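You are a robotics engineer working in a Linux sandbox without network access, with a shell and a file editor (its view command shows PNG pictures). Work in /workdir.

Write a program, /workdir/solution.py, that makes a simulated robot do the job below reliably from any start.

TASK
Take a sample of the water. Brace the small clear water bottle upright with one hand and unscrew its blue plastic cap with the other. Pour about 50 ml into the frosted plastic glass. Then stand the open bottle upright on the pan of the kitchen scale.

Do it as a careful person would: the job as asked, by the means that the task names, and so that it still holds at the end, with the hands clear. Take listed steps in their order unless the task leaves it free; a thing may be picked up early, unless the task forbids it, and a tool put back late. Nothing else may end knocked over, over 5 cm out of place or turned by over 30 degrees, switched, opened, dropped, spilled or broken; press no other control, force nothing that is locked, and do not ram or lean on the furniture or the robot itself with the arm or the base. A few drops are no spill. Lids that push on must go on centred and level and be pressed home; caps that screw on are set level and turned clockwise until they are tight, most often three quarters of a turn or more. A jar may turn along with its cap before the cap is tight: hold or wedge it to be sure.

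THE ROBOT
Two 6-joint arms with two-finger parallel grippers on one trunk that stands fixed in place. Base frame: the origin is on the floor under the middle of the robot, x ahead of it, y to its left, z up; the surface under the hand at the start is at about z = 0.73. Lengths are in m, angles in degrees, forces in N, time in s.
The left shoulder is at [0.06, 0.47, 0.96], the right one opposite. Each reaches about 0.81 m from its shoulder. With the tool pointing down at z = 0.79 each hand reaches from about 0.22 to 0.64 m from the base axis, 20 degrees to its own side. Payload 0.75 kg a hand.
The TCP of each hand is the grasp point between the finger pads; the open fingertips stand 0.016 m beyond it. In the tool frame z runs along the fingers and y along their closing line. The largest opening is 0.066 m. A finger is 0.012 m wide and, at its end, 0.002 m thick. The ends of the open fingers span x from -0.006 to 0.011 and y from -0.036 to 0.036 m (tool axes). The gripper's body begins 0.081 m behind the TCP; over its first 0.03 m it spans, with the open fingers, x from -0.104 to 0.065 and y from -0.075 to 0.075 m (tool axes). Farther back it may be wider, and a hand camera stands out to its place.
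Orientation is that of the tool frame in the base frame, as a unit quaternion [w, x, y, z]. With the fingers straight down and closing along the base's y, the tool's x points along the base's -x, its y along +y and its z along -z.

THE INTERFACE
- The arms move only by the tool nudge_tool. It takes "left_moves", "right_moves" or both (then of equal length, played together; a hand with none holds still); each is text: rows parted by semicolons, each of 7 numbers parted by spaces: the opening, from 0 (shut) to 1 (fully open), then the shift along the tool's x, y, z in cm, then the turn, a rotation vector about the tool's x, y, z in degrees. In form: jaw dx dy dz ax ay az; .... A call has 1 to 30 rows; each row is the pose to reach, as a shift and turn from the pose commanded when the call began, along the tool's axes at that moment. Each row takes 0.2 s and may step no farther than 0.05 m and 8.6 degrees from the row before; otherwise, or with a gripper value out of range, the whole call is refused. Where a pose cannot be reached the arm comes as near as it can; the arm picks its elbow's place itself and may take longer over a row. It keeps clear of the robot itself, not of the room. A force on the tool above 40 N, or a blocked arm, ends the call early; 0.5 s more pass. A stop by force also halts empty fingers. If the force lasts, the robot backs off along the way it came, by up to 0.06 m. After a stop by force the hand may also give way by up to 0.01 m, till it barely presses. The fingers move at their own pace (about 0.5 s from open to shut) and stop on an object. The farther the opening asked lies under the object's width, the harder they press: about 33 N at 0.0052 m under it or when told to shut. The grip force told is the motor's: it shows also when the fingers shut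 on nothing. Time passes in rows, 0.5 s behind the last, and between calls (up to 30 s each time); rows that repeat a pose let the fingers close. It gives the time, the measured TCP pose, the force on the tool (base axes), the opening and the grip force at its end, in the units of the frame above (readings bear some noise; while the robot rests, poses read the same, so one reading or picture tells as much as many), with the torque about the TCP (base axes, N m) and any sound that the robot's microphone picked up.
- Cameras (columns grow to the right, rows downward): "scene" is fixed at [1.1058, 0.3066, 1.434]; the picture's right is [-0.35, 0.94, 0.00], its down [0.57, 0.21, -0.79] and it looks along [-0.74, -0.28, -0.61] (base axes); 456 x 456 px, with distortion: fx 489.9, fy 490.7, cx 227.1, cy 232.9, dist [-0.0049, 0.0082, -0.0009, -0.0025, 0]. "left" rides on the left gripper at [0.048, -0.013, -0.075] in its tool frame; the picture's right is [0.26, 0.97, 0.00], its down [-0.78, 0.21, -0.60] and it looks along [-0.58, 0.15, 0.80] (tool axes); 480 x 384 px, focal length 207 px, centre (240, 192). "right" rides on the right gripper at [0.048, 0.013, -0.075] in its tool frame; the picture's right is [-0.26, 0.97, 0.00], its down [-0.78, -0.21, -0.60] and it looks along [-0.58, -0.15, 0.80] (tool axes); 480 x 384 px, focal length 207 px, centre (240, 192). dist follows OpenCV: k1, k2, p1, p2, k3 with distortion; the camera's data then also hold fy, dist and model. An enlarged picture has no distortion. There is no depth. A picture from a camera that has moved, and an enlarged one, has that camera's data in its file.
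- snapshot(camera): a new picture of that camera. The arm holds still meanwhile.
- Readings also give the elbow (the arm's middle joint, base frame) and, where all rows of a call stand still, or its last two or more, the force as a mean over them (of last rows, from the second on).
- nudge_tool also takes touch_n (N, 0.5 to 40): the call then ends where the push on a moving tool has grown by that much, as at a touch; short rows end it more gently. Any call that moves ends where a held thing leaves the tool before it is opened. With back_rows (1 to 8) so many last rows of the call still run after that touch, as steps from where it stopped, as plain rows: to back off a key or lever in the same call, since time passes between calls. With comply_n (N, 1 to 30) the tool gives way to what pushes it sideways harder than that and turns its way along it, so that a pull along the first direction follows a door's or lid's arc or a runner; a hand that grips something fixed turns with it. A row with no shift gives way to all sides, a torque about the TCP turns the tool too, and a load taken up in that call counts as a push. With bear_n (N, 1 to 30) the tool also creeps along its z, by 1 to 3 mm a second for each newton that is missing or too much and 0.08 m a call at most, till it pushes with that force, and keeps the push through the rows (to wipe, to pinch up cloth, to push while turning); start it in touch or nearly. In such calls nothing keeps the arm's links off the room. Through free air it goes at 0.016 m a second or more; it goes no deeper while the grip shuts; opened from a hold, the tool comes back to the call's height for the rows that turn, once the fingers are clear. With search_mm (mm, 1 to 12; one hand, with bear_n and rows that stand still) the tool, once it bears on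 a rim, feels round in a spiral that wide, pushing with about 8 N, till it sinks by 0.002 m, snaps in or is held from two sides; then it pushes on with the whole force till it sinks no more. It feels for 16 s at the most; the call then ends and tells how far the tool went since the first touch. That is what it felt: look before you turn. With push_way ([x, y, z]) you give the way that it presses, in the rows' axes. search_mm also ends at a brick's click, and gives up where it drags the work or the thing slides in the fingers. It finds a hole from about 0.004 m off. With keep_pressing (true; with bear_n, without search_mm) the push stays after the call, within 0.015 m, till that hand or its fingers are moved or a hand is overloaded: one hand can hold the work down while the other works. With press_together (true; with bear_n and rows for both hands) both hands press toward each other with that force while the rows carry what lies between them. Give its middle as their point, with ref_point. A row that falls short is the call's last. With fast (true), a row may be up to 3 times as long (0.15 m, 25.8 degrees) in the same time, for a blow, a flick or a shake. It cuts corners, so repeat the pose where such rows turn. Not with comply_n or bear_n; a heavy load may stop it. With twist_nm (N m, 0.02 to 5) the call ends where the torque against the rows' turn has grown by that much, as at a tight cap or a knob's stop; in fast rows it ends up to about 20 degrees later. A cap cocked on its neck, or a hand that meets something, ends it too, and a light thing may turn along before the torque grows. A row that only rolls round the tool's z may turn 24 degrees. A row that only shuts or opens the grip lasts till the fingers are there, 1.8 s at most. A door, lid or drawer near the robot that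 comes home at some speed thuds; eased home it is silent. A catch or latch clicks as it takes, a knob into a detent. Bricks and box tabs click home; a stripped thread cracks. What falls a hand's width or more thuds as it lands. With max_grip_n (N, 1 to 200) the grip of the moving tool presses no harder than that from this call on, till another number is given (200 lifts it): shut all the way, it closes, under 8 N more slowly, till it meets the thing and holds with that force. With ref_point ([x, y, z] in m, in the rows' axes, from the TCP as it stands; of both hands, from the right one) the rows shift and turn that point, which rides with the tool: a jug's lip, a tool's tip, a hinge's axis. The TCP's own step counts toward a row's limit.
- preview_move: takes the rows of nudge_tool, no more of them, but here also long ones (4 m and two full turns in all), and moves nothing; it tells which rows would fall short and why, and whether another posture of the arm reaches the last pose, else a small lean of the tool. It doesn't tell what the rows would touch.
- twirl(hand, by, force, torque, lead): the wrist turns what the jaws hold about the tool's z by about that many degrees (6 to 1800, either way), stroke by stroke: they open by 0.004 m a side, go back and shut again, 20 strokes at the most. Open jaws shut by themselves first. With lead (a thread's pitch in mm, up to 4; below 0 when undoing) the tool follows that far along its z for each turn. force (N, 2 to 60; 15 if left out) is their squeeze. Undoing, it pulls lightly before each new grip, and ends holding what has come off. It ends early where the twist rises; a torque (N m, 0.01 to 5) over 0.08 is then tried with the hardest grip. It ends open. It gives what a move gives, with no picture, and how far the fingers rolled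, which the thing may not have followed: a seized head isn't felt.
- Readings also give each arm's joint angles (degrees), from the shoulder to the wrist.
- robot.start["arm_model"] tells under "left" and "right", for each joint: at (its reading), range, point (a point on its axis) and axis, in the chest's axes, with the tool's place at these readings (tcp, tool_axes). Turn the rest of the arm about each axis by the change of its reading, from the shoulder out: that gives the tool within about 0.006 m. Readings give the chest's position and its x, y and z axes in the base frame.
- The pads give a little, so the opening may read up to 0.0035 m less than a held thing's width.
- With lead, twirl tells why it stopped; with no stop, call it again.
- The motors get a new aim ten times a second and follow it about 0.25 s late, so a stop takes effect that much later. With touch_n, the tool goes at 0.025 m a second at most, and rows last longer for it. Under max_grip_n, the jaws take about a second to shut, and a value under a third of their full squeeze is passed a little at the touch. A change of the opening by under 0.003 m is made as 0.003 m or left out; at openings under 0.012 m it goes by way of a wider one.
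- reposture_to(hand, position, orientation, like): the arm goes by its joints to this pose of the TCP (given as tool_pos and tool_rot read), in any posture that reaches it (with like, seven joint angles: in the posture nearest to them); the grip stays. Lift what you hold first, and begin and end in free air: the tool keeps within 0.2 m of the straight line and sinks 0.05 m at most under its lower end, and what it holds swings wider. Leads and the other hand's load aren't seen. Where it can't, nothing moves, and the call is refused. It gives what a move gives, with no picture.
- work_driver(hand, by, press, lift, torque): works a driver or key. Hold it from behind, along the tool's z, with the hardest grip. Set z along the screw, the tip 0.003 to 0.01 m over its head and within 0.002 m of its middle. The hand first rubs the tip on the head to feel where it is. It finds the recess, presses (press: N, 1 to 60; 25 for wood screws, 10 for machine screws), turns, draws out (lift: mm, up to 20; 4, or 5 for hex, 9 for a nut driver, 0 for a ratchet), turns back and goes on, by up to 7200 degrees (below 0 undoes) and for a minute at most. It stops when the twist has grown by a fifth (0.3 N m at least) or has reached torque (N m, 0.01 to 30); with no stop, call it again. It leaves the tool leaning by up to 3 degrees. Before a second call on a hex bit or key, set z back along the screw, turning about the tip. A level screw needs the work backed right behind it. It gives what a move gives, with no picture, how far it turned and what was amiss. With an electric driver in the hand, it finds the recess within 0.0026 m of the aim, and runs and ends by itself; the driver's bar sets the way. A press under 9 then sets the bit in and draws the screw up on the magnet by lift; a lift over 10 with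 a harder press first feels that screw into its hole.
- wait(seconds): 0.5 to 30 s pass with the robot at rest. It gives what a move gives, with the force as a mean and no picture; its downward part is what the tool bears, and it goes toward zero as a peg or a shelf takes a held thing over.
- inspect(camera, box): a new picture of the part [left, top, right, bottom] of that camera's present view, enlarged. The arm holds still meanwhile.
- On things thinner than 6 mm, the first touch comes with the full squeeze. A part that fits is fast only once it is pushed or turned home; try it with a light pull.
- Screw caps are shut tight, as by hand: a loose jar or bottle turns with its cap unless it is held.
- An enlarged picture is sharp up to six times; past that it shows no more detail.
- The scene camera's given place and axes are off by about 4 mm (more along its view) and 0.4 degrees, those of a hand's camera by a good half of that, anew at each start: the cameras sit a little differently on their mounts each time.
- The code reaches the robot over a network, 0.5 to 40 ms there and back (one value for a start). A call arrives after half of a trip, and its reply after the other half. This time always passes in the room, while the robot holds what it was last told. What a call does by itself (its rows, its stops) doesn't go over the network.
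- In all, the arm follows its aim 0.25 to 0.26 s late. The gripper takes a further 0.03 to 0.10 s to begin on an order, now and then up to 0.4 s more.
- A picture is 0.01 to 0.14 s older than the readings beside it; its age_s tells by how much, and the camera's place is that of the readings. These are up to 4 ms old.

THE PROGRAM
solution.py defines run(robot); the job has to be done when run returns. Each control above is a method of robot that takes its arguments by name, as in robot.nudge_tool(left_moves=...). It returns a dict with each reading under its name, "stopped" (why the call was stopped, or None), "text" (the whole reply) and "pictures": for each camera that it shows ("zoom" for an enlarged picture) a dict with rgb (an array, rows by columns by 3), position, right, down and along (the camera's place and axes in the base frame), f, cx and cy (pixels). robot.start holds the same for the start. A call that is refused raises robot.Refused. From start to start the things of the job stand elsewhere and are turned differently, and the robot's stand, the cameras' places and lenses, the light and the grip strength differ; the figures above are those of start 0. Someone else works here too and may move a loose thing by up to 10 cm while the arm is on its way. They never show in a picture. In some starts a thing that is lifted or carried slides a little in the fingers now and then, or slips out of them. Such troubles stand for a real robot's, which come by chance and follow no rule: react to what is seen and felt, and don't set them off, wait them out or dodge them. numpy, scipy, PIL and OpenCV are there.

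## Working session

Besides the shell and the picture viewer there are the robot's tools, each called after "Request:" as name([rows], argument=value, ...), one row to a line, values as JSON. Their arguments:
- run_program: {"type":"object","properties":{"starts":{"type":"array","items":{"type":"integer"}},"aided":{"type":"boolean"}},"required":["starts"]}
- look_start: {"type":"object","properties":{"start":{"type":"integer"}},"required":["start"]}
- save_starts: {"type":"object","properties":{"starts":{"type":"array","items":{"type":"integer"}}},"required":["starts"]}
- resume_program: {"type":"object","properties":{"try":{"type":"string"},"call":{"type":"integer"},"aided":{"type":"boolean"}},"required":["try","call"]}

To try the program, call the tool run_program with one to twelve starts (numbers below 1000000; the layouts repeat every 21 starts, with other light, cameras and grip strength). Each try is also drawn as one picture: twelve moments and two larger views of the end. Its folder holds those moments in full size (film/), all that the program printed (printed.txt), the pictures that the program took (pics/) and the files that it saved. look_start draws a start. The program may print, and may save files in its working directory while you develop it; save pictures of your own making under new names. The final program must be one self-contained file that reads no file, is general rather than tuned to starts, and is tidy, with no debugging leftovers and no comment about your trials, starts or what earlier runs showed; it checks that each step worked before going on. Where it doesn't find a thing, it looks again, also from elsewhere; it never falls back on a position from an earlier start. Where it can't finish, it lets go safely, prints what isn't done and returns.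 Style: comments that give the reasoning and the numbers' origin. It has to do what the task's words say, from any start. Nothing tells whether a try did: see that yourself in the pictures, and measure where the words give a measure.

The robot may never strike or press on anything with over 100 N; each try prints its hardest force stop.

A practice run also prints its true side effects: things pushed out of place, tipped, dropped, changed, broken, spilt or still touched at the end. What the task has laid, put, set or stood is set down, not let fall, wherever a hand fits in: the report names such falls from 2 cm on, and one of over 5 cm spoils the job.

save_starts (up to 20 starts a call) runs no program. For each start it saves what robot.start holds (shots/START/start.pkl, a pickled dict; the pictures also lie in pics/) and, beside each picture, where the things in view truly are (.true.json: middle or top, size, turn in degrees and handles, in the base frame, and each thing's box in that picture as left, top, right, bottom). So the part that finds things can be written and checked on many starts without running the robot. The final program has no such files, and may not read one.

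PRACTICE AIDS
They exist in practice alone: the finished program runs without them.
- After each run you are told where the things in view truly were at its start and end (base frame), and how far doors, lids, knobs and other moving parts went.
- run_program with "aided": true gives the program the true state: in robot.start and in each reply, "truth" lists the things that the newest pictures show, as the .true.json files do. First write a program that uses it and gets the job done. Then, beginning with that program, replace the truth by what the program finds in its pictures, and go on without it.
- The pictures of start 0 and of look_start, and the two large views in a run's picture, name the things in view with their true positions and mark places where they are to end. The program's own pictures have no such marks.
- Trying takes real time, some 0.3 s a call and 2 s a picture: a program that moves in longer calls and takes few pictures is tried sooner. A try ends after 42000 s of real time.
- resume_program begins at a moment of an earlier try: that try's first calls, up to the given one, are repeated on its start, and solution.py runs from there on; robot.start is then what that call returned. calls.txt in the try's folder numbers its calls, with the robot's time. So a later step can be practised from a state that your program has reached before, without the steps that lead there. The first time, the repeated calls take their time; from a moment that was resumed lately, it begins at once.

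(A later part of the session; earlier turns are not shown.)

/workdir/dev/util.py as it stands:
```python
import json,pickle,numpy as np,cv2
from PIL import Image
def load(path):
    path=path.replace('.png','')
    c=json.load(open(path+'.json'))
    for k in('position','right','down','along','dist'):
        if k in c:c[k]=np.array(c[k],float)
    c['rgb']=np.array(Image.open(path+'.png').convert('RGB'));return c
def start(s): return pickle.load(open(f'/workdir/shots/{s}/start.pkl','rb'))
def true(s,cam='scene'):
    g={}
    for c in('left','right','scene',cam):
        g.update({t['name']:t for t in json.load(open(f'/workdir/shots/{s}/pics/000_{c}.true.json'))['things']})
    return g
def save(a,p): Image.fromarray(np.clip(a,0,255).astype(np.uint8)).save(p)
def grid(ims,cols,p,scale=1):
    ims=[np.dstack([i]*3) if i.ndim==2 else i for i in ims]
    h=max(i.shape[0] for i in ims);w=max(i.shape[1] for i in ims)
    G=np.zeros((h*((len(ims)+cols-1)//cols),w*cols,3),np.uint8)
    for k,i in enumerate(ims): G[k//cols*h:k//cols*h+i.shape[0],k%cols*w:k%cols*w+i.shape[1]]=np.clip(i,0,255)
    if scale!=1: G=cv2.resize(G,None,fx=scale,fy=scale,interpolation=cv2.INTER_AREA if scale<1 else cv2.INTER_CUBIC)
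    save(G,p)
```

Request:
run_program(starts=[212,213,214,215,216,217,218,219,220])

```text
start 212: the program ran to its end; ended at 366 s after 413 calls; force stops 0; side effects: none; picture: runs/045_start212/film.png
truly, at the start (base frame, m): still water bottle middle [0.403, 0.024, 0.826], turned 120.0 degrees; frosted plastic glass middle [0.393, 0.204, 0.763], turned 175.0 degrees; kitchen scale pan top [0.61, 0.118, 0.748], turned 0.0 degrees; bottle cap middle [0.403, 0.024, 0.918], turned 120.0 degrees; kitchen scale middle [0.61, 0.1, 0.739], turned 0.0 degrees; kitchen scale tare button middle [0.665, 0.014, 0.749], slid to -0.0 (shut 0.0, open 0.002); plastic spoon middle [0.267, -0.446, 0.785], turned -149.0 degrees
truly, at the end (base frame, m): still water bottle middle [0.611, 0.114, 0.844], turned 157.0 degrees; frosted plastic glass middle [0.393, 0.204, 0.763], turned 175.0 degrees; kitchen scale pan top [0.61, 0.118, 0.748], turned 0.0 degrees; plastic spoon middle [0.267, -0.446, 0.785], turned -149.0 degrees; large plastic mug middle [0.251, -0.439, 0.773], turned 120.0 degrees; wooden cube middle [0.555, 0.345, 0.75], turned -78.0 degrees; steel nail middle [0.308, -0.663, 0.835], turned -97.0 degrees; kitchen scale middle [0.61, 0.1, 0.739], turned 0.0 degrees; wooden cube middle [0.68, 0.262, 0.75], turned -82.0 degrees; bottle cap middle [0.333, -0.256, 0.738], turned -89.0 degrees; wooden cube middle [0.585, 0.405, 0.75], turned -63.0 degrees; steel nail middle [0.303, -0.707, 0.835], turned -97.0 degrees; wooden cube middle [0.485, 0.46, 0.75], turned -49.0 degrees; kitchen scale tare button middle [0.665, 0.014, 0.749], slid to -0.0 (shut 0.0, open 0.002); tape measure middle [0.501, -0.678, 0.747], turned -143.0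 degrees; polystyrene foam block middle [0.3, -0.752, 0.776], turned -97.0 degrees
truly, parts that move: kitchen scale tare button slides from 0 (shut) to 2 (open) mm: -0 at the start, -0 to -0 on the way, -0 at the end; measuring tape hook slides from 0 (shut) to 45 (open) mm: -0 at the start, -0 to -0 on the way, -0 at the end
trying again: the right arm stopped: stopped in row 10 (right hand): the held thing left the tool; the commanded pose is now the measured one
poured 51 ml
taking the bottle anew: the bottle has slipped
taking the bottle anew: the bottle has slipped
done

start 213: the program ran to its end; ended at 257 s after 311 calls; force stops 0; side effects: none; picture: runs/045_start213/film.png
truly, at the start (base frame, m): still water bottle middle [0.563, -0.117, 0.826], turned 83.0 degrees; frosted plastic glass middle [0.376, 0.169, 0.763], turned -99.0 degrees; kitchen scale pan top [0.61, 0.118, 0.748], turned 0.0 degrees; steel nail middle [0.303, -0.707, 0.835], turned -97.0 degrees; steel nail middle [0.295, -0.753, 0.835], turned -97.0 degrees; steel nail middle [0.308, -0.663, 0.835], turned -97.0 degrees; steel nail middle [0.291, -0.8, 0.835], turned -97.0 degrees; steel nail middle [0.285, -0.847, 0.835], turned -97.0 degrees; polystyrene foam block middle [0.3, -0.752, 0.776], turned -97.0 degrees; tape lock slider middle [0.469, -0.697, 0.747], slid to 0.0 (shut 0.0, open 0.007); measuring tape hook middle [0.461, -0.669, 0.747], slid to -0.0 (shut 0.0, open 0.045); tape measure middle [0.501, -0.678, 0.747], turned -143.0 degrees; bottle cap middle [0.563, -0.117, 0.918], turned 83.0 degrees; wrist strap middle [0.543, -0.75, 0.736]; plastic spoon middle [0.267, -0.446, 0.785], turned -149.0 degrees; yellow tape marker middle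 [0.509, -0.872, 0.73], turned -101.0 degrees
truly, at the end (base frame, m): still water bottle middle [0.607, 0.117, 0.844], turned 132.0 degrees; frosted plastic glass middle [0.376, 0.169, 0.763], turned -99.0 degrees; kitchen scale pan top [0.61, 0.118, 0.748], turned 0.0 degrees; plastic spoon middle [0.267, -0.446, 0.785], turned -149.0 degrees; large plastic mug middle [0.251, -0.439, 0.773], turned 120.0 degrees; kitchen scale middle [0.61, 0.1, 0.739], turned 0.0 degrees; wooden cube middle [0.555, 0.345, 0.75], turned -78.0 degrees; steel nail middle [0.308, -0.663, 0.835], turned -97.0 degrees; wooden cube middle [0.68, 0.262, 0.75], turned -82.0 degrees; bottle cap middle [0.428, -0.267, 0.738], turned -125.0 degrees; wooden cube middle [0.585, 0.405, 0.75], turned -63.0 degrees; steel nail middle [0.303, -0.707, 0.835], turned -97.0 degrees; kitchen scale tare button middle [0.665, 0.014, 0.749], slid to -0.0 (shut 0.0, open 0.002); wooden cube middle [0.485, 0.46, 0.75], turned -49.0 degrees; steel nail middle [0.295, -0.753, 0.835], turned -97.0 degrees; wooden cube middle [0.69, 0.452, 0.75], turned -112.0 degrees
truly, parts that move: tape lock slider slides from 0 (shut) to 7 (open) mm: 0 at the start, 0 to 0 on the way, 0 at the end; measuring tape hook slides from 0 (shut) to 45 (open) mm: -0 at the start, -0 to -0 on the way, -0 at the end; kitchen scale tare button slides from 0 (shut) to 2 (open) mm: -0 at the start, -0 to -0 on the way, -0 at the end
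poured 49 ml
done

start 214: the program ran to its end; ended at 252 s after 304 calls; force stops 0; side effects: none; picture: runs/045_start214/film.png
truly, at the start (base frame, m): still water bottle middle [0.422, -0.141, 0.826], turned -63.0 degrees; frosted plastic glass middle [0.452, 0.172, 0.763], turned 83.0 degrees; kitchen scale pan top [0.61, 0.068, 0.748], turned 0.0 degrees; bottle cap middle [0.422, -0.141, 0.918], turned -63.0 degrees; plastic spoon middle [0.267, -0.496, 0.785], turned -149.0 degrees; kitchen scale middle [0.61, 0.05, 0.739], turned 0.0 degrees; wooden cube middle [0.555, 0.295, 0.75], turned -78.0 degrees; large plastic mug middle [0.251, -0.49, 0.773], turned 120.0 degrees; wooden cube middle [0.485, 0.41, 0.75], turned -49.0 degrees; kitchen scale tare button middle [0.665, -0.036, 0.749], slid to -0.0 (shut 0.0, open 0.002)
truly, at the end (base frame, m): still water bottle middle [0.608, 0.068, 0.844], turned 6.0 degrees; frosted plastic glass middle [0.452, 0.172, 0.763], turned 83.0 degrees; kitchen scale pan top [0.61, 0.068, 0.748], turned 0.0 degrees; plastic spoon middle [0.267, -0.496, 0.785], turned -149.0 degrees; large plastic mug middle [0.251, -0.49, 0.773], turned 120.0 degrees; kitchen scale middle [0.61, 0.05, 0.739], turned 0.0 degrees; bottle cap middle [0.332, -0.291, 0.738], turned 87.0 degrees; kitchen scale tare button middle [0.665, -0.036, 0.749], slid to -0.0 (shut 0.0, open 0.002); wooden cube middle [0.555, 0.295, 0.75], turned -78.0 degrees; wooden cube middle [0.68, 0.212, 0.75], turned -82.0 degrees; steel nail middle [0.307, -0.714, 0.835], turned -97.0 degrees; wooden cube middle [0.485, 0.41, 0.75], turned -49.0 degrees
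truly, parts that move: kitchen scale tare button slides from 0 (shut) to 2 (open) mm: -0 at the start, -0 to -0 on the way, -0 at the end; measuring tape hook slides from 0 (shut) to 45 (open) mm: -0 at the start, -0 to -0 on the way, -0 at the end
poured 52 ml
done

start 215: the program ran to its end; ended at 259 s after 315 calls; force stops 0; side effects: none; picture: runs/045_start215/film.png
truly, at the start (base frame, m): still water bottle middle [0.523, -0.162, 0.826], turned -37.0 degrees; frosted plastic glass middle [0.394, 0.16, 0.763], turned 140.0 degrees; kitchen scale pan top [0.66, 0.118, 0.748], turned 0.0 degrees; bottle cap middle [0.523, -0.162, 0.918], turned -37.0 degrees; plastic spoon middle [0.317, -0.446, 0.785], turned -149.0 degrees; large plastic mug middle [0.301, -0.44, 0.773], turned 120.0 degrees
truly, at the end (base frame, m): still water bottle middle [0.662, 0.117, 0.844], turned 24.0 degrees; frosted plastic glass middle [0.394, 0.16, 0.763], turned 140.0 degrees; kitchen scale pan top [0.66, 0.118, 0.748], turned 0.0 degrees; plastic spoon middle [0.317, -0.446, 0.785], turned -149.0 degrees; large plastic mug middle [0.301, -0.44, 0.773], turned 120.0 degrees; kitchen scale middle [0.66, 0.1, 0.739], turned 0.0 degrees; steel nail middle [0.357, -0.664, 0.835], turned -97.0 degrees; wooden cube middle [0.73, 0.262, 0.75], turned -82.0 degrees; bottle cap middle [0.469, -0.294, 0.738], turned 114.0 degrees; steel nail middle [0.353, -0.708, 0.835], turned -97.0 degrees; kitchen scale tare button middle [0.715, 0.014, 0.749], slid to -0.0 (shut 0.0, open 0.002); steel nail middle [0.345, -0.753, 0.835], turned -97.0 degrees; polystyrene foam block middle [0.349, -0.752, 0.776], turned -97.0 degrees; funnel middle [0.9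, 0.15, 0.792], turned -70.0 degrees; tape measure middle [0.551, -0.679, 0.747], turned -143.0 degrees
truly, parts that move: measuring tape hook slides from 0 (shut) to 45 (open) mm: -0 at the start, -0 to -0 on the way, -0 at the end; kitchen scale tare button slides from 0 (shut) to 2 (open) mm: -0 at the start, -0 to -0 on the way, -0 at the end
poured 52 ml
done

start 216: the program ran to its end; ended at 236 s after 292 calls; force stops 0; side effects: none; picture: runs/045_start216/film.png
truly, at the start (base frame, m): still water bottle middle [0.515, -0.133, 0.826], turned 177.0 degrees; frosted plastic glass middle [0.387, 0.165, 0.763], turned -132.0 degrees; kitchen scale pan top [0.61, 0.118, 0.748], turned 0.0 degrees; bottle cap middle [0.515, -0.133, 0.918], turned 177.0 degrees; kitchen scale middle [0.61, 0.1, 0.739], turned 0.0 degrees; plastic spoon middle [0.267, -0.446, 0.785], turned -149.0 degrees; large plastic mug middle [0.251, -0.439, 0.773], turned 120.0 degrees; wooden cube middle [0.555, 0.345, 0.75], turned -78.0 degrees; kitchen scale tare button middle [0.665, 0.014, 0.749], slid to -0.0 (shut 0.0, open 0.002)
truly, at the end (base frame, m): still water bottle middle [0.603, 0.114, 0.844], turned -133.0 degrees; frosted plastic glass middle [0.387, 0.165, 0.763], turned -132.0 degrees; kitchen scale pan top [0.61, 0.118, 0.748], turned 0.0 degrees; plastic spoon middle [0.267, -0.446, 0.785], turned -149.0 degrees; large plastic mug middle [0.251, -0.439, 0.773], turned 120.0 degrees; kitchen scale middle [0.61, 0.1, 0.739], turned 0.0 degrees; steel nail middle [0.308, -0.663, 0.835], turned -97.0 degrees; wooden cube middle [0.555, 0.345, 0.75], turned -78.0 degrees; bottle cap middle [0.349, -0.294, 0.738], turned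 -26.0 degrees; wooden cube middle [0.68, 0.262, 0.75], turned -82.0 degrees; steel nail middle [0.303, -0.707, 0.835], turned -97.0 degrees; kitchen scale tare button middle [0.665, 0.014, 0.749], slid to -0.0 (shut 0.0, open 0.002); wooden cube middle [0.585, 0.405, 0.75], turned -63.0 degrees; tape measure middle [0.501, -0.678, 0.747], turned -143.0 degrees; tape lock slider middle [0.469, -0.697, 0.747], slid to 0.0 (shut 0.0, open 0.007); polystyrene foam block middle [0.3, -0.752, 0.776], turned -97.0 degrees
truly, parts that move: kitchen scale tare button slides from 0 (shut) to 2 (open) mm: -0 at the start, -0 to -0 on the way, -0 at the end; tape lock slider slides from 0 (shut) to 7 (open) mm: 0 at the start, 0 to 0 on the way, 0 at the end; measuring tape hook slides from 0 (shut) to 45 (open) mm: -0 at the start, -0 to -0 on the way, -0 at the end
trying again: the right arm stopped: stopped in row 12 (right hand): the held thing left the tool; the commanded pose is now the measured one
poured 46 ml
done

start 217: the program ran to its end; ended at 249 s after 307 calls; force stops 0; side effects: none; picture: runs/045_start217/film.png
truly, at the start (base frame, m): still water bottle middle [0.453, -0.029, 0.826], turned -159.0 degrees; frosted plastic glass middle [0.357, 0.0, 0.763], turned 53.0 degrees; kitchen scale pan top [0.61, 0.068, 0.748], turned 0.0 degrees; bottle cap middle [0.453, -0.029, 0.918], turned -159.0 degrees; plastic spoon middle [0.267, -0.496, 0.785], turned -149.0 degrees; large plastic mug middle [0.251, -0.489, 0.773], turned 120.0 degrees
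truly, at the end (base frame, m): still water bottle middle [0.608, 0.067, 0.844], turned -119.0 degrees; frosted plastic glass middle [0.357, 0.0, 0.763], turned 54.0 degrees; kitchen scale pan top [0.61, 0.068, 0.748], turned 0.0 degrees; plastic spoon middle [0.267, -0.496, 0.785], turned -149.0 degrees; large plastic mug middle [0.251, -0.489, 0.773], turned 120.0 degrees; kitchen scale middle [0.61, 0.05, 0.739], turned 0.0 degrees; wooden cube middle [0.555, 0.295, 0.75], turned -78.0 degrees; bottle cap middle [0.408, -0.313, 0.738], turned -26.0 degrees; wooden cube middle [0.68, 0.212, 0.75], turned -82.0 degrees; wooden cube middle [0.585, 0.355, 0.75], turned -63.0 degrees; kitchen scale tare button middle [0.665, -0.036, 0.749], slid to -0.0 (shut 0.0, open 0.002); wooden cube middle [0.485, 0.41, 0.75], turned -49.0 degrees; funnel middle [0.85, 0.1, 0.792], turned -70.0 degrees
truly, parts that move: kitchen scale tare button slides from 0 (shut) to 2 (open) mm: -0 at the start, -0 to -0 on the way, -0 at the end; measuring tape hook slides from 0 (shut) to 45 (open) mm: -0 at the start, -0 to -0 on the way, -0 at the end
poured 48 ml
done

start 218: the program ran to its end; ended at 218 s after 270 calls; force stops 0; side effects: none; picture: runs/045_start218/film.png
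truly, at the start (base frame, m): still water bottle middle [0.37, -0.118, 0.826], turned -98.0 degrees; frosted plastic glass middle [0.464, 0.132, 0.763], turned 48.0 degrees; kitchen scale pan top [0.61, 0.118, 0.748], turned 0.0 degrees; bottle cap middle [0.37, -0.118, 0.918], turned -98.0 degrees; plastic spoon middle [0.267, -0.446, 0.785], turned -149.0 degrees; kitchen scale middle [0.61, 0.1, 0.739], turned 0.0 degrees; large plastic mug middle [0.251, -0.439, 0.773], turned 120.0 degrees; wooden cube middle [0.555, 0.345, 0.75], turned -78.0 degrees
truly, at the end (base frame, m): still water bottle middle [0.61, 0.119, 0.844], turned -66.0 degrees; frosted plastic glass middle [0.464, 0.132, 0.763], turned 48.0 degrees; kitchen scale pan top [0.61, 0.118, 0.748], turned 0.0 degrees; plastic spoon middle [0.267, -0.446, 0.785], turned -149.0 degrees; large plastic mug middle [0.251, -0.439, 0.773], turned 120.0 degrees; wooden cube middle [0.555, 0.345, 0.75], turned -78.0 degrees; kitchen scale middle [0.61, 0.1, 0.739], turned 0.0 degrees; steel nail middle [0.308, -0.663, 0.835], turned -97.0 degrees; wooden cube middle [0.68, 0.262, 0.75], turned -82.0 degrees; bottle cap middle [0.436, -0.307, 0.738], turned 29.0 degrees; wooden cube middle [0.585, 0.405, 0.75], turned -63.0 degrees; kitchen scale tare button middle [0.665, 0.014, 0.749], slid to -0.0 (shut 0.0, open 0.002); wooden cube middle [0.485, 0.46, 0.75], turned -49.0 degrees; wooden cube middle [0.69, 0.452, 0.75], turned -112.0 degrees; tape measure middle [0.501, -0.678, 0.747], turned -143.0 degrees; funnel middle [0.85, 0.15, 0.792], turned -70.0 degrees
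truly, parts that move: tape lock slider slides from 0 (shut) to 7 (open) mm: 0 at the start, 0 to 0 on the way, 0 at the end; kitchen scale tare button slides from 0 (shut) to 2 (open) mm: -0 at the start, -0 to -0 on the way, -0 at the end; measuring tape hook slides from 0 (shut) to 45 (open) mm: -0 at the start, -0 to -0 on the way, -0 at the end
poured 51 ml
done

start 219: the program ran to its end; ended at 257 s after 302 calls; force stops 0; side effects: none; picture: runs/045_start219/film.png
truly, at the start (base frame, m): still water bottle middle [0.437, -0.057, 0.826], turned -22.0 degrees; frosted plastic glass middle [0.348, 0.144, 0.763], turned 109.0 degrees; kitchen scale pan top [0.61, 0.168, 0.748], turned 0.0 degrees; bottle cap middle [0.437, -0.057, 0.918], turned -22.0 degrees; plastic spoon middle [0.267, -0.396, 0.785], turned -149.0 degrees; large plastic mug middle [0.251, -0.389, 0.773], turned 120.0 degrees
truly, at the end (base frame, m): still water bottle middle [0.611, 0.17, 0.844], turned 24.0 degrees; frosted plastic glass middle [0.348, 0.144, 0.763], turned 109.0 degrees; kitchen scale pan top [0.61, 0.168, 0.748], turned 0.0 degrees; plastic spoon middle [0.267, -0.396, 0.785], turned -149.0 degrees; steel nail middle [0.308, -0.613, 0.835], turned -97.0 degrees; large plastic mug middle [0.251, -0.389, 0.773], turned 120.0 degrees; kitchen scale middle [0.61, 0.15, 0.739], turned 0.0 degrees; steel nail middle [0.303, -0.657, 0.835], turned -97.0 degrees; wooden cube middle [0.555, 0.395, 0.75], turned -78.0 degrees; bottle cap middle [0.433, -0.311, 0.738], turned 110.0 degrees; wooden cube middle [0.68, 0.312, 0.75], turned -82.0 degrees; kitchen scale tare button middle [0.665, 0.064, 0.749], slid to -0.0 (shut 0.0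, open 0.002); wooden cube middle [0.585, 0.455, 0.75], turned -63.0 degrees; wooden cube middle [0.485, 0.51, 0.75], turned -49.0 degrees; tape measure middle [0.501, -0.628, 0.747], turned -143.0 degrees; tape lock slider middle [0.469, -0.647, 0.747], slid to 0.0 (shut 0.0, open 0.007)
truly, parts that move: tape lock slider slides from 0 (shut) to 7 (open) mm: 0 at the start, 0 to 0 on the way, 0 at the end; kitchen scale tare button slides from 0 (shut) to 2 (open) mm: -0 at the start, -0 to -0 on the way, -0 at the end; measuring tape hook slides from 0 (shut) to 45 (open) mm: -0 at the start, -0 to -0 on the way, -0 at the end
poured 50 ml
done

start 220: the program ran to its end; ended at 306 s after 343 calls; force stops 0; side effects: none; picture: runs/045_start220/film.png
truly, at the start (base frame, m): still water bottle middle [0.335, 0.016, 0.826], turned -153.0 degrees; frosted plastic glass middle [0.353, 0.18, 0.763], turned 109.0 degrees; kitchen scale pan top [0.61, 0.118, 0.748], turned 0.0 degrees; bottle cap middle [0.335, 0.016, 0.918], turned -153.0 degrees
truly, at the end (base frame, m): 
truly, parts that move: tape lock slider slides from 0 (shut) to 7 (open) mm: 0 at the start, 0 to 0 on the way, 0 at the end; kitchen scale tare button slides from 0 (shut) to 2 (open) mm: -0 at the start, -0 to -0 on the way, -0 at the end; measuring tape hook slides from 0 (shut) to 45 (open) mm: -0 at the start, -0 to -0 on the way, -0 at the end
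trying again: the glass was not under the bottle
poured 53 ml
done
```

```bash
cd /workdir && cmp solution.py dev/final_candidate1.py && cmp solution.py runs/045_start220/solution.py && echo same && python dev/last.py runs/045_* && cat runs/045_start220/printed.txt && ls runs/045_start220/film && ls runs/045_start220/pics | grep png | grep -v zoom
```

```text
same
trying again: the glass was not under the bottle
poured 53 ml
done
00_0s.png
01_17s.png
02_43s.png
03_64s.png
04_81s.png
05_101s.png
06_128s.png
07_150s.png
08_177s.png
09_210s.png
10_265s.png
11_306s.png
000_left.png
000_right.png
000_scene.png
007_left.png
010_right.png
011_scene.png
015_left.png
022_left.png
029_left.png
035_left.png
043_right.png
051_right.png
059_right.png
145_left.png
150_left.png
183_left.png
187_left.png
190_left.png
198_right.png
210_left.png
217_left.png
220_left.png
224_left.png
228_left.png
232_left.png
236_left.png
240_left.png
244_left.png
248_left.png
252_left.png
257_left.png
261_left.png
265_left.png
269_left.png
273_left.png
277_left.png
281_left.png
285_left.png
289_left.png
293_left.png
297_left.png
301_left.png
305_left.png
310_left.png
314_left.png
318_left.png
324_left.png
363_left.png
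366_left.png
376_left.png
```

View /workdir/runs/045_start220/film.png

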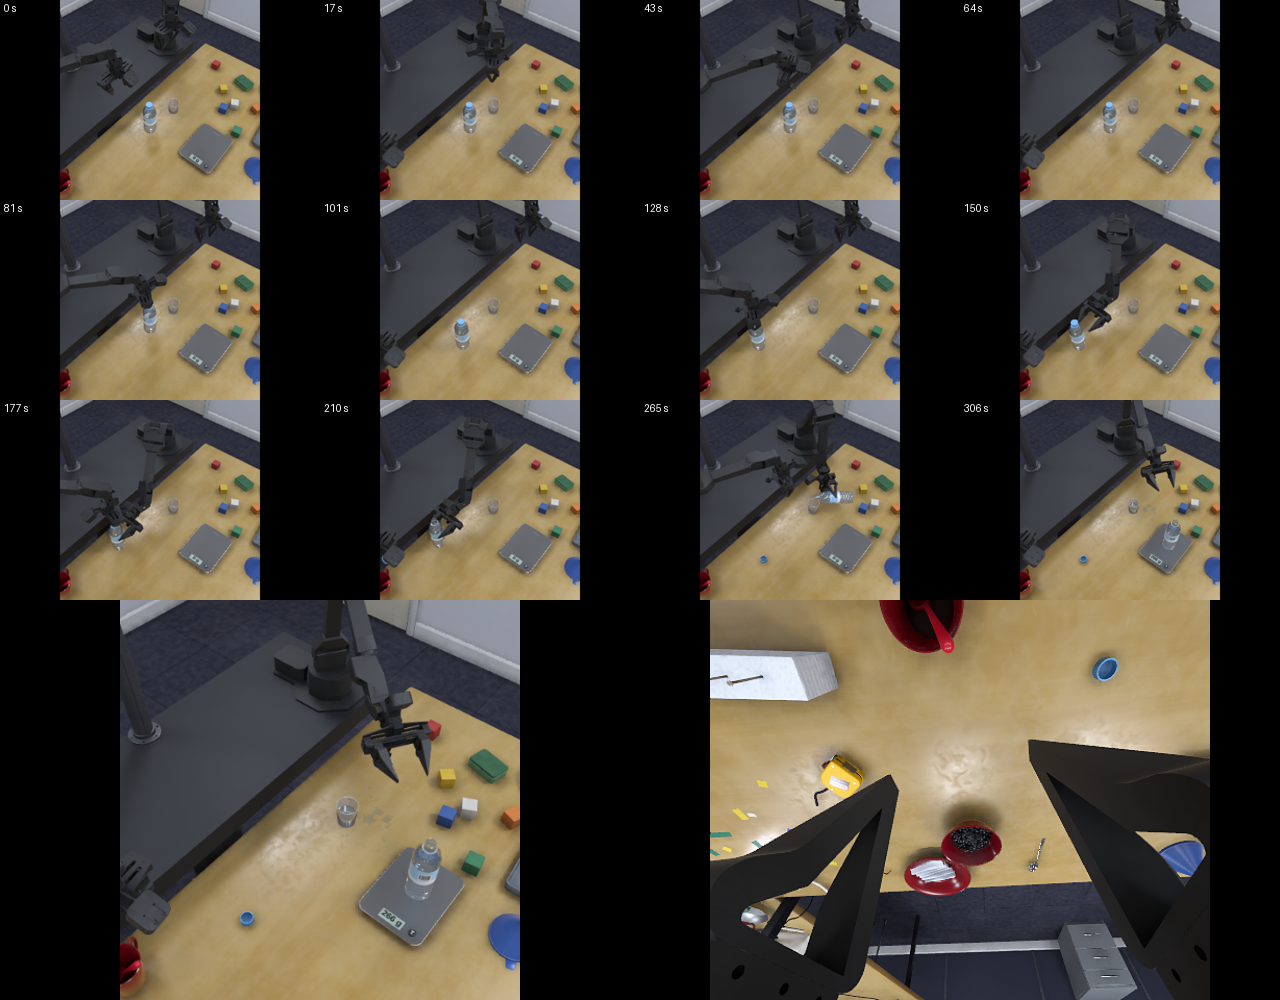

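View /tmp/m.png

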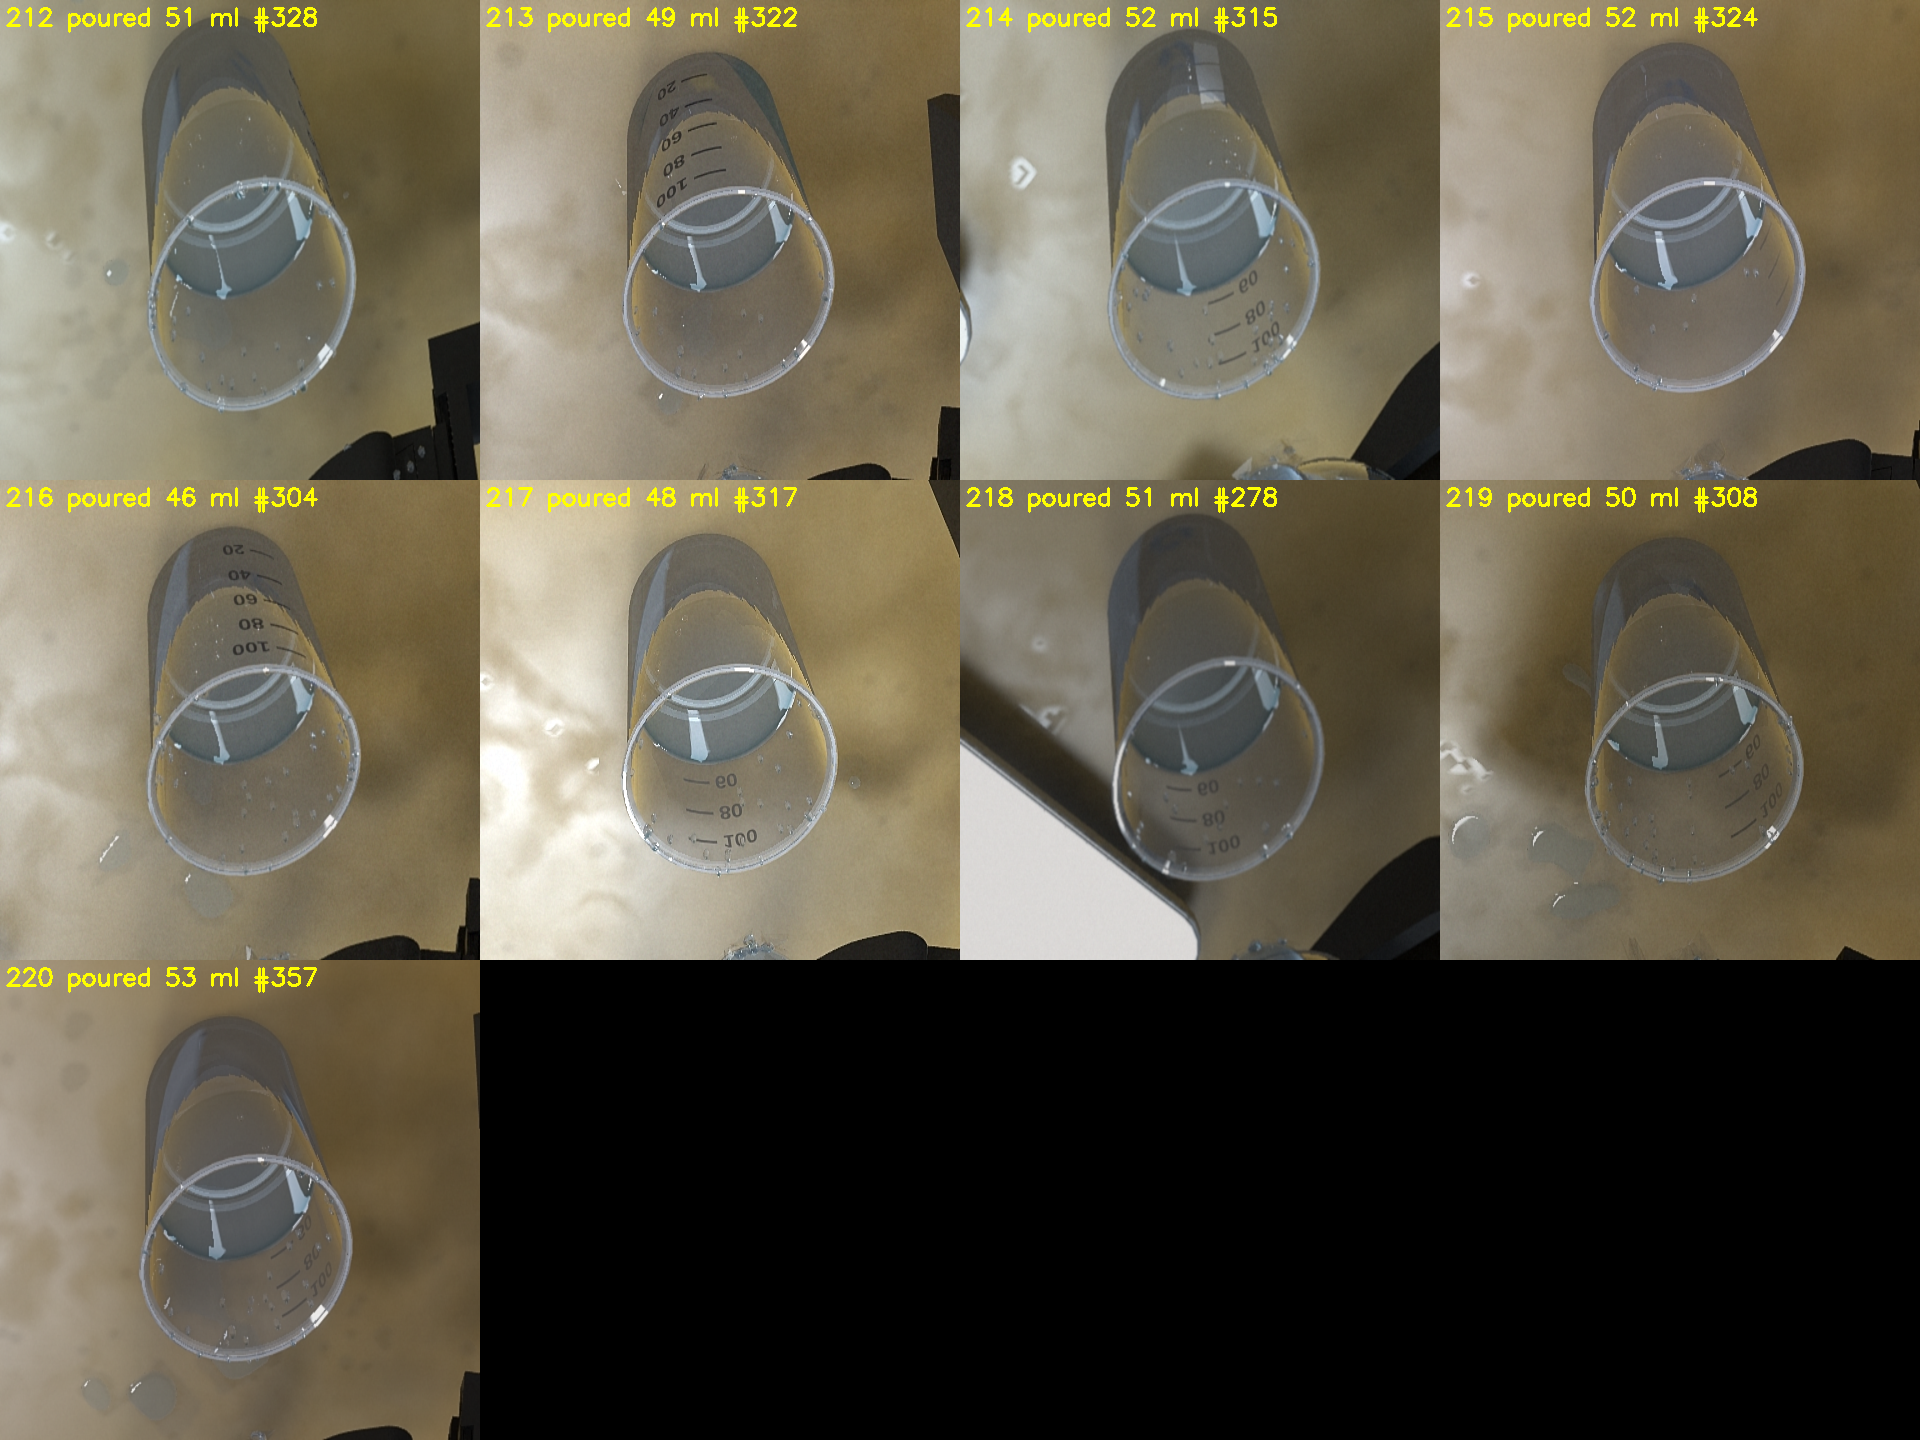

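View /tmp/e.png

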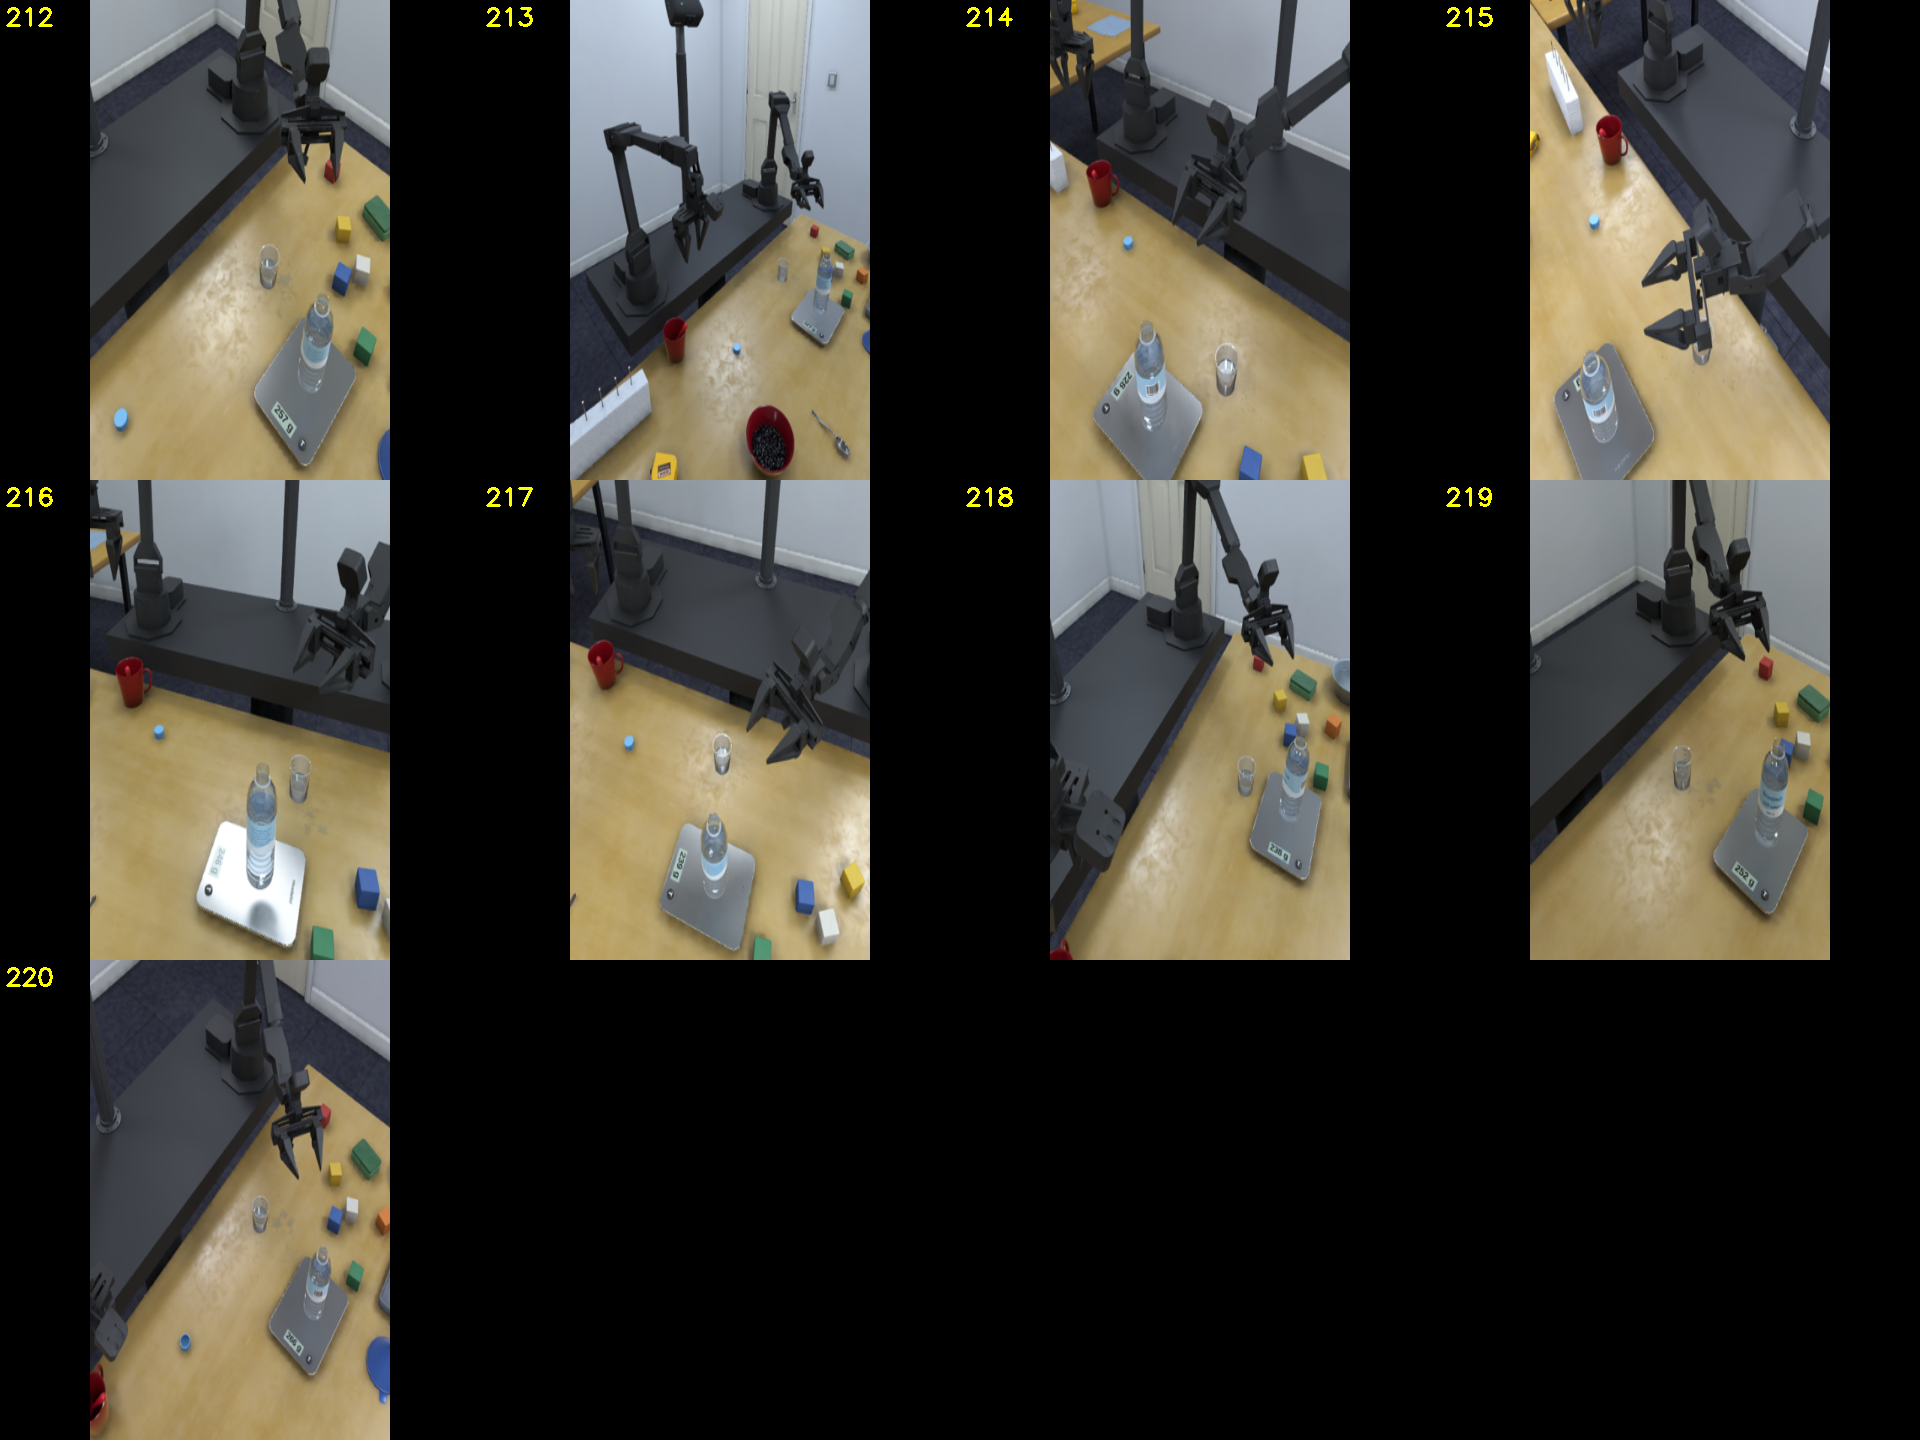

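```bash
cd /workdir && sed -n '128,200p' runs/045_start220/calls.txt | cut -c1-200 | paste - - - ; ls runs/045_start220/pics | grep png | sed -n '1,400p' | awk -F_ '$1>=140 && $1<=226' | tr '\n' ' '; cat dev/mont.py
```

```text
128 151.8 s snapshot	129 153.2 s nudge_tool	130 155.9 s nudge_tool
131 158.3 s nudge_tool	132 163.7 s nudge_tool	133 164.6 s nudge_tool
134 164.6 s inspect	135 166.5 s nudge_tool	136 167.4 s nudge_tool
137 167.5 s inspect	138 168.9 s nudge_tool	139 168.9 s inspect
140 170.0 s nudge_tool	141 170.9 s nudge_tool	142 171.8 s nudge_tool
143 172.8 s nudge_tool	144 173.7 s nudge_tool	145 177.1 s nudge_tool
146 183.6 s nudge_tool	147 187.0 s nudge_tool	148 189.5 s nudge_tool
149 191.1 s nudge_tool	150 196.7 s nudge_tool	151 199.2 s nudge_tool
152 200.7 s nudge_tool	153 202.5 s nudge_tool	154 205.6 s nudge_tool
155 208.5 s nudge_tool	156 208.6 s snapshot	157 209.8 s nudge_tool
158 210.8 s nudge_tool	159 210.8 s snapshot	160 212.7 s nudge_tool
161 213.7 s nudge_tool	162 213.7 s snapshot	163 213.8 s inspect
164 220.3 s nudge_tool	165 224.5 s nudge_tool	166 225.4 s nudge_tool
167 226.3 s nudge_tool	168 226.4 s inspect	169 226.5 s snapshot
170 226.6 s inspect	171 226.7 s inspect	172 226.8 s inspect
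173 226.9 s inspect	174 227.1 s inspect	175 227.2 s inspect
176 227.3 s inspect	177 227.5 s inspect	178 227.6 s inspect
179 228.8 s nudge_tool	180 233.0 s nudge_tool	181 233.0 s snapshot
182 233.2 s inspect	183 234.4 s nudge_tool	184 238.6 s nudge_tool
185 239.5 s nudge_tool	186 239.6 s inspect	187 239.8 s snapshot
188 242.4 s nudge_tool	189 242.4 s inspect	190 242.5 s snapshot
191 242.6 s inspect	192 242.7 s inspect	193 243.4 s nudge_tool
194 243.5 s snapshot	195 243.6 s inspect	196 243.7 s inspect
197 244.5 s nudge_tool	198 244.5 s snapshot	199 244.6 s inspect
200 244.8 s inspect		
145_left.png 150_left.png 157_zoom.png 161_zoom.png 163_zoom.png 183_left.png 187_left.png 190_left.png 191_zoom.png 197_zoom.png 198_right.png 199_zoom.png 200_zoom.png 201_zoom.png 202_zoom.png 203_zoom.png 204_zoom.png 205_zoom.png 206_zoom.png 207_zoom.png 210_left.png 211_zoom.png 216_zoom.png 217_left.png 219_zoom.png 220_left.png 221_zoom.png 222_zoom.png 224_left.png 225_zoom.png 226_zoom.png import sys
from PIL import Image, ImageDraw
import os
def mont(files,out,cols=4,scale=1.0):
    ims=[Image.open(f).convert('RGB') for f in files]
    ims=[i.resize((int(i.width*scale),int(i.height*scale)),Image.LANCZOS) for i in ims]
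    w=max(i.width for i in ims);h=max(i.height for i in ims)
    rows=(len(ims)+cols-1)//cols
    W=Image.new('RGB',(w*min(cols,len(ims)),h*rows))
    for k,(i,f) in enumerate(zip(ims,files)):
        ImageDraw.Draw(i).text((3,3),os.path.basename(f),fill='red')
        W.paste(i,((k%cols)*w,(k//cols)*h))
    W.save(out)
if __name__=='__main__':
    mont(sys.argv[4:],sys.argv[1],int(sys.argv[2]),float(sys.argv[3]))
```

```bash
cd /workdir && python - <<'EOF'
import cv2,numpy as np
d='/workdir/runs/045_start220/film/'
fs=('06_128s.png','07_150s.png','08_177s.png','09_210s.png','10_265s.png','11_306s.png')
ims=[cv2.imread(d+f) for f in fs]
h,w=ims[0].shape[:2]
c=[cv2.resize(i[int(.4*h):int(.9*h),int(.22*w):int(.62*w)],None,fx=2.6,fy=2.6,interpolation=cv2.INTER_CUBIC) for i in ims]
for i,f in zip(c,fs): cv2.putText(i,f,(5,25),0,.8,(0,255,255),2)
cv2.imwrite('/tmp/c.png',np.vstack([np.hstack(c[:3]),np.hstack(c[3:])]))
EOF
```

```text
(no output)
```

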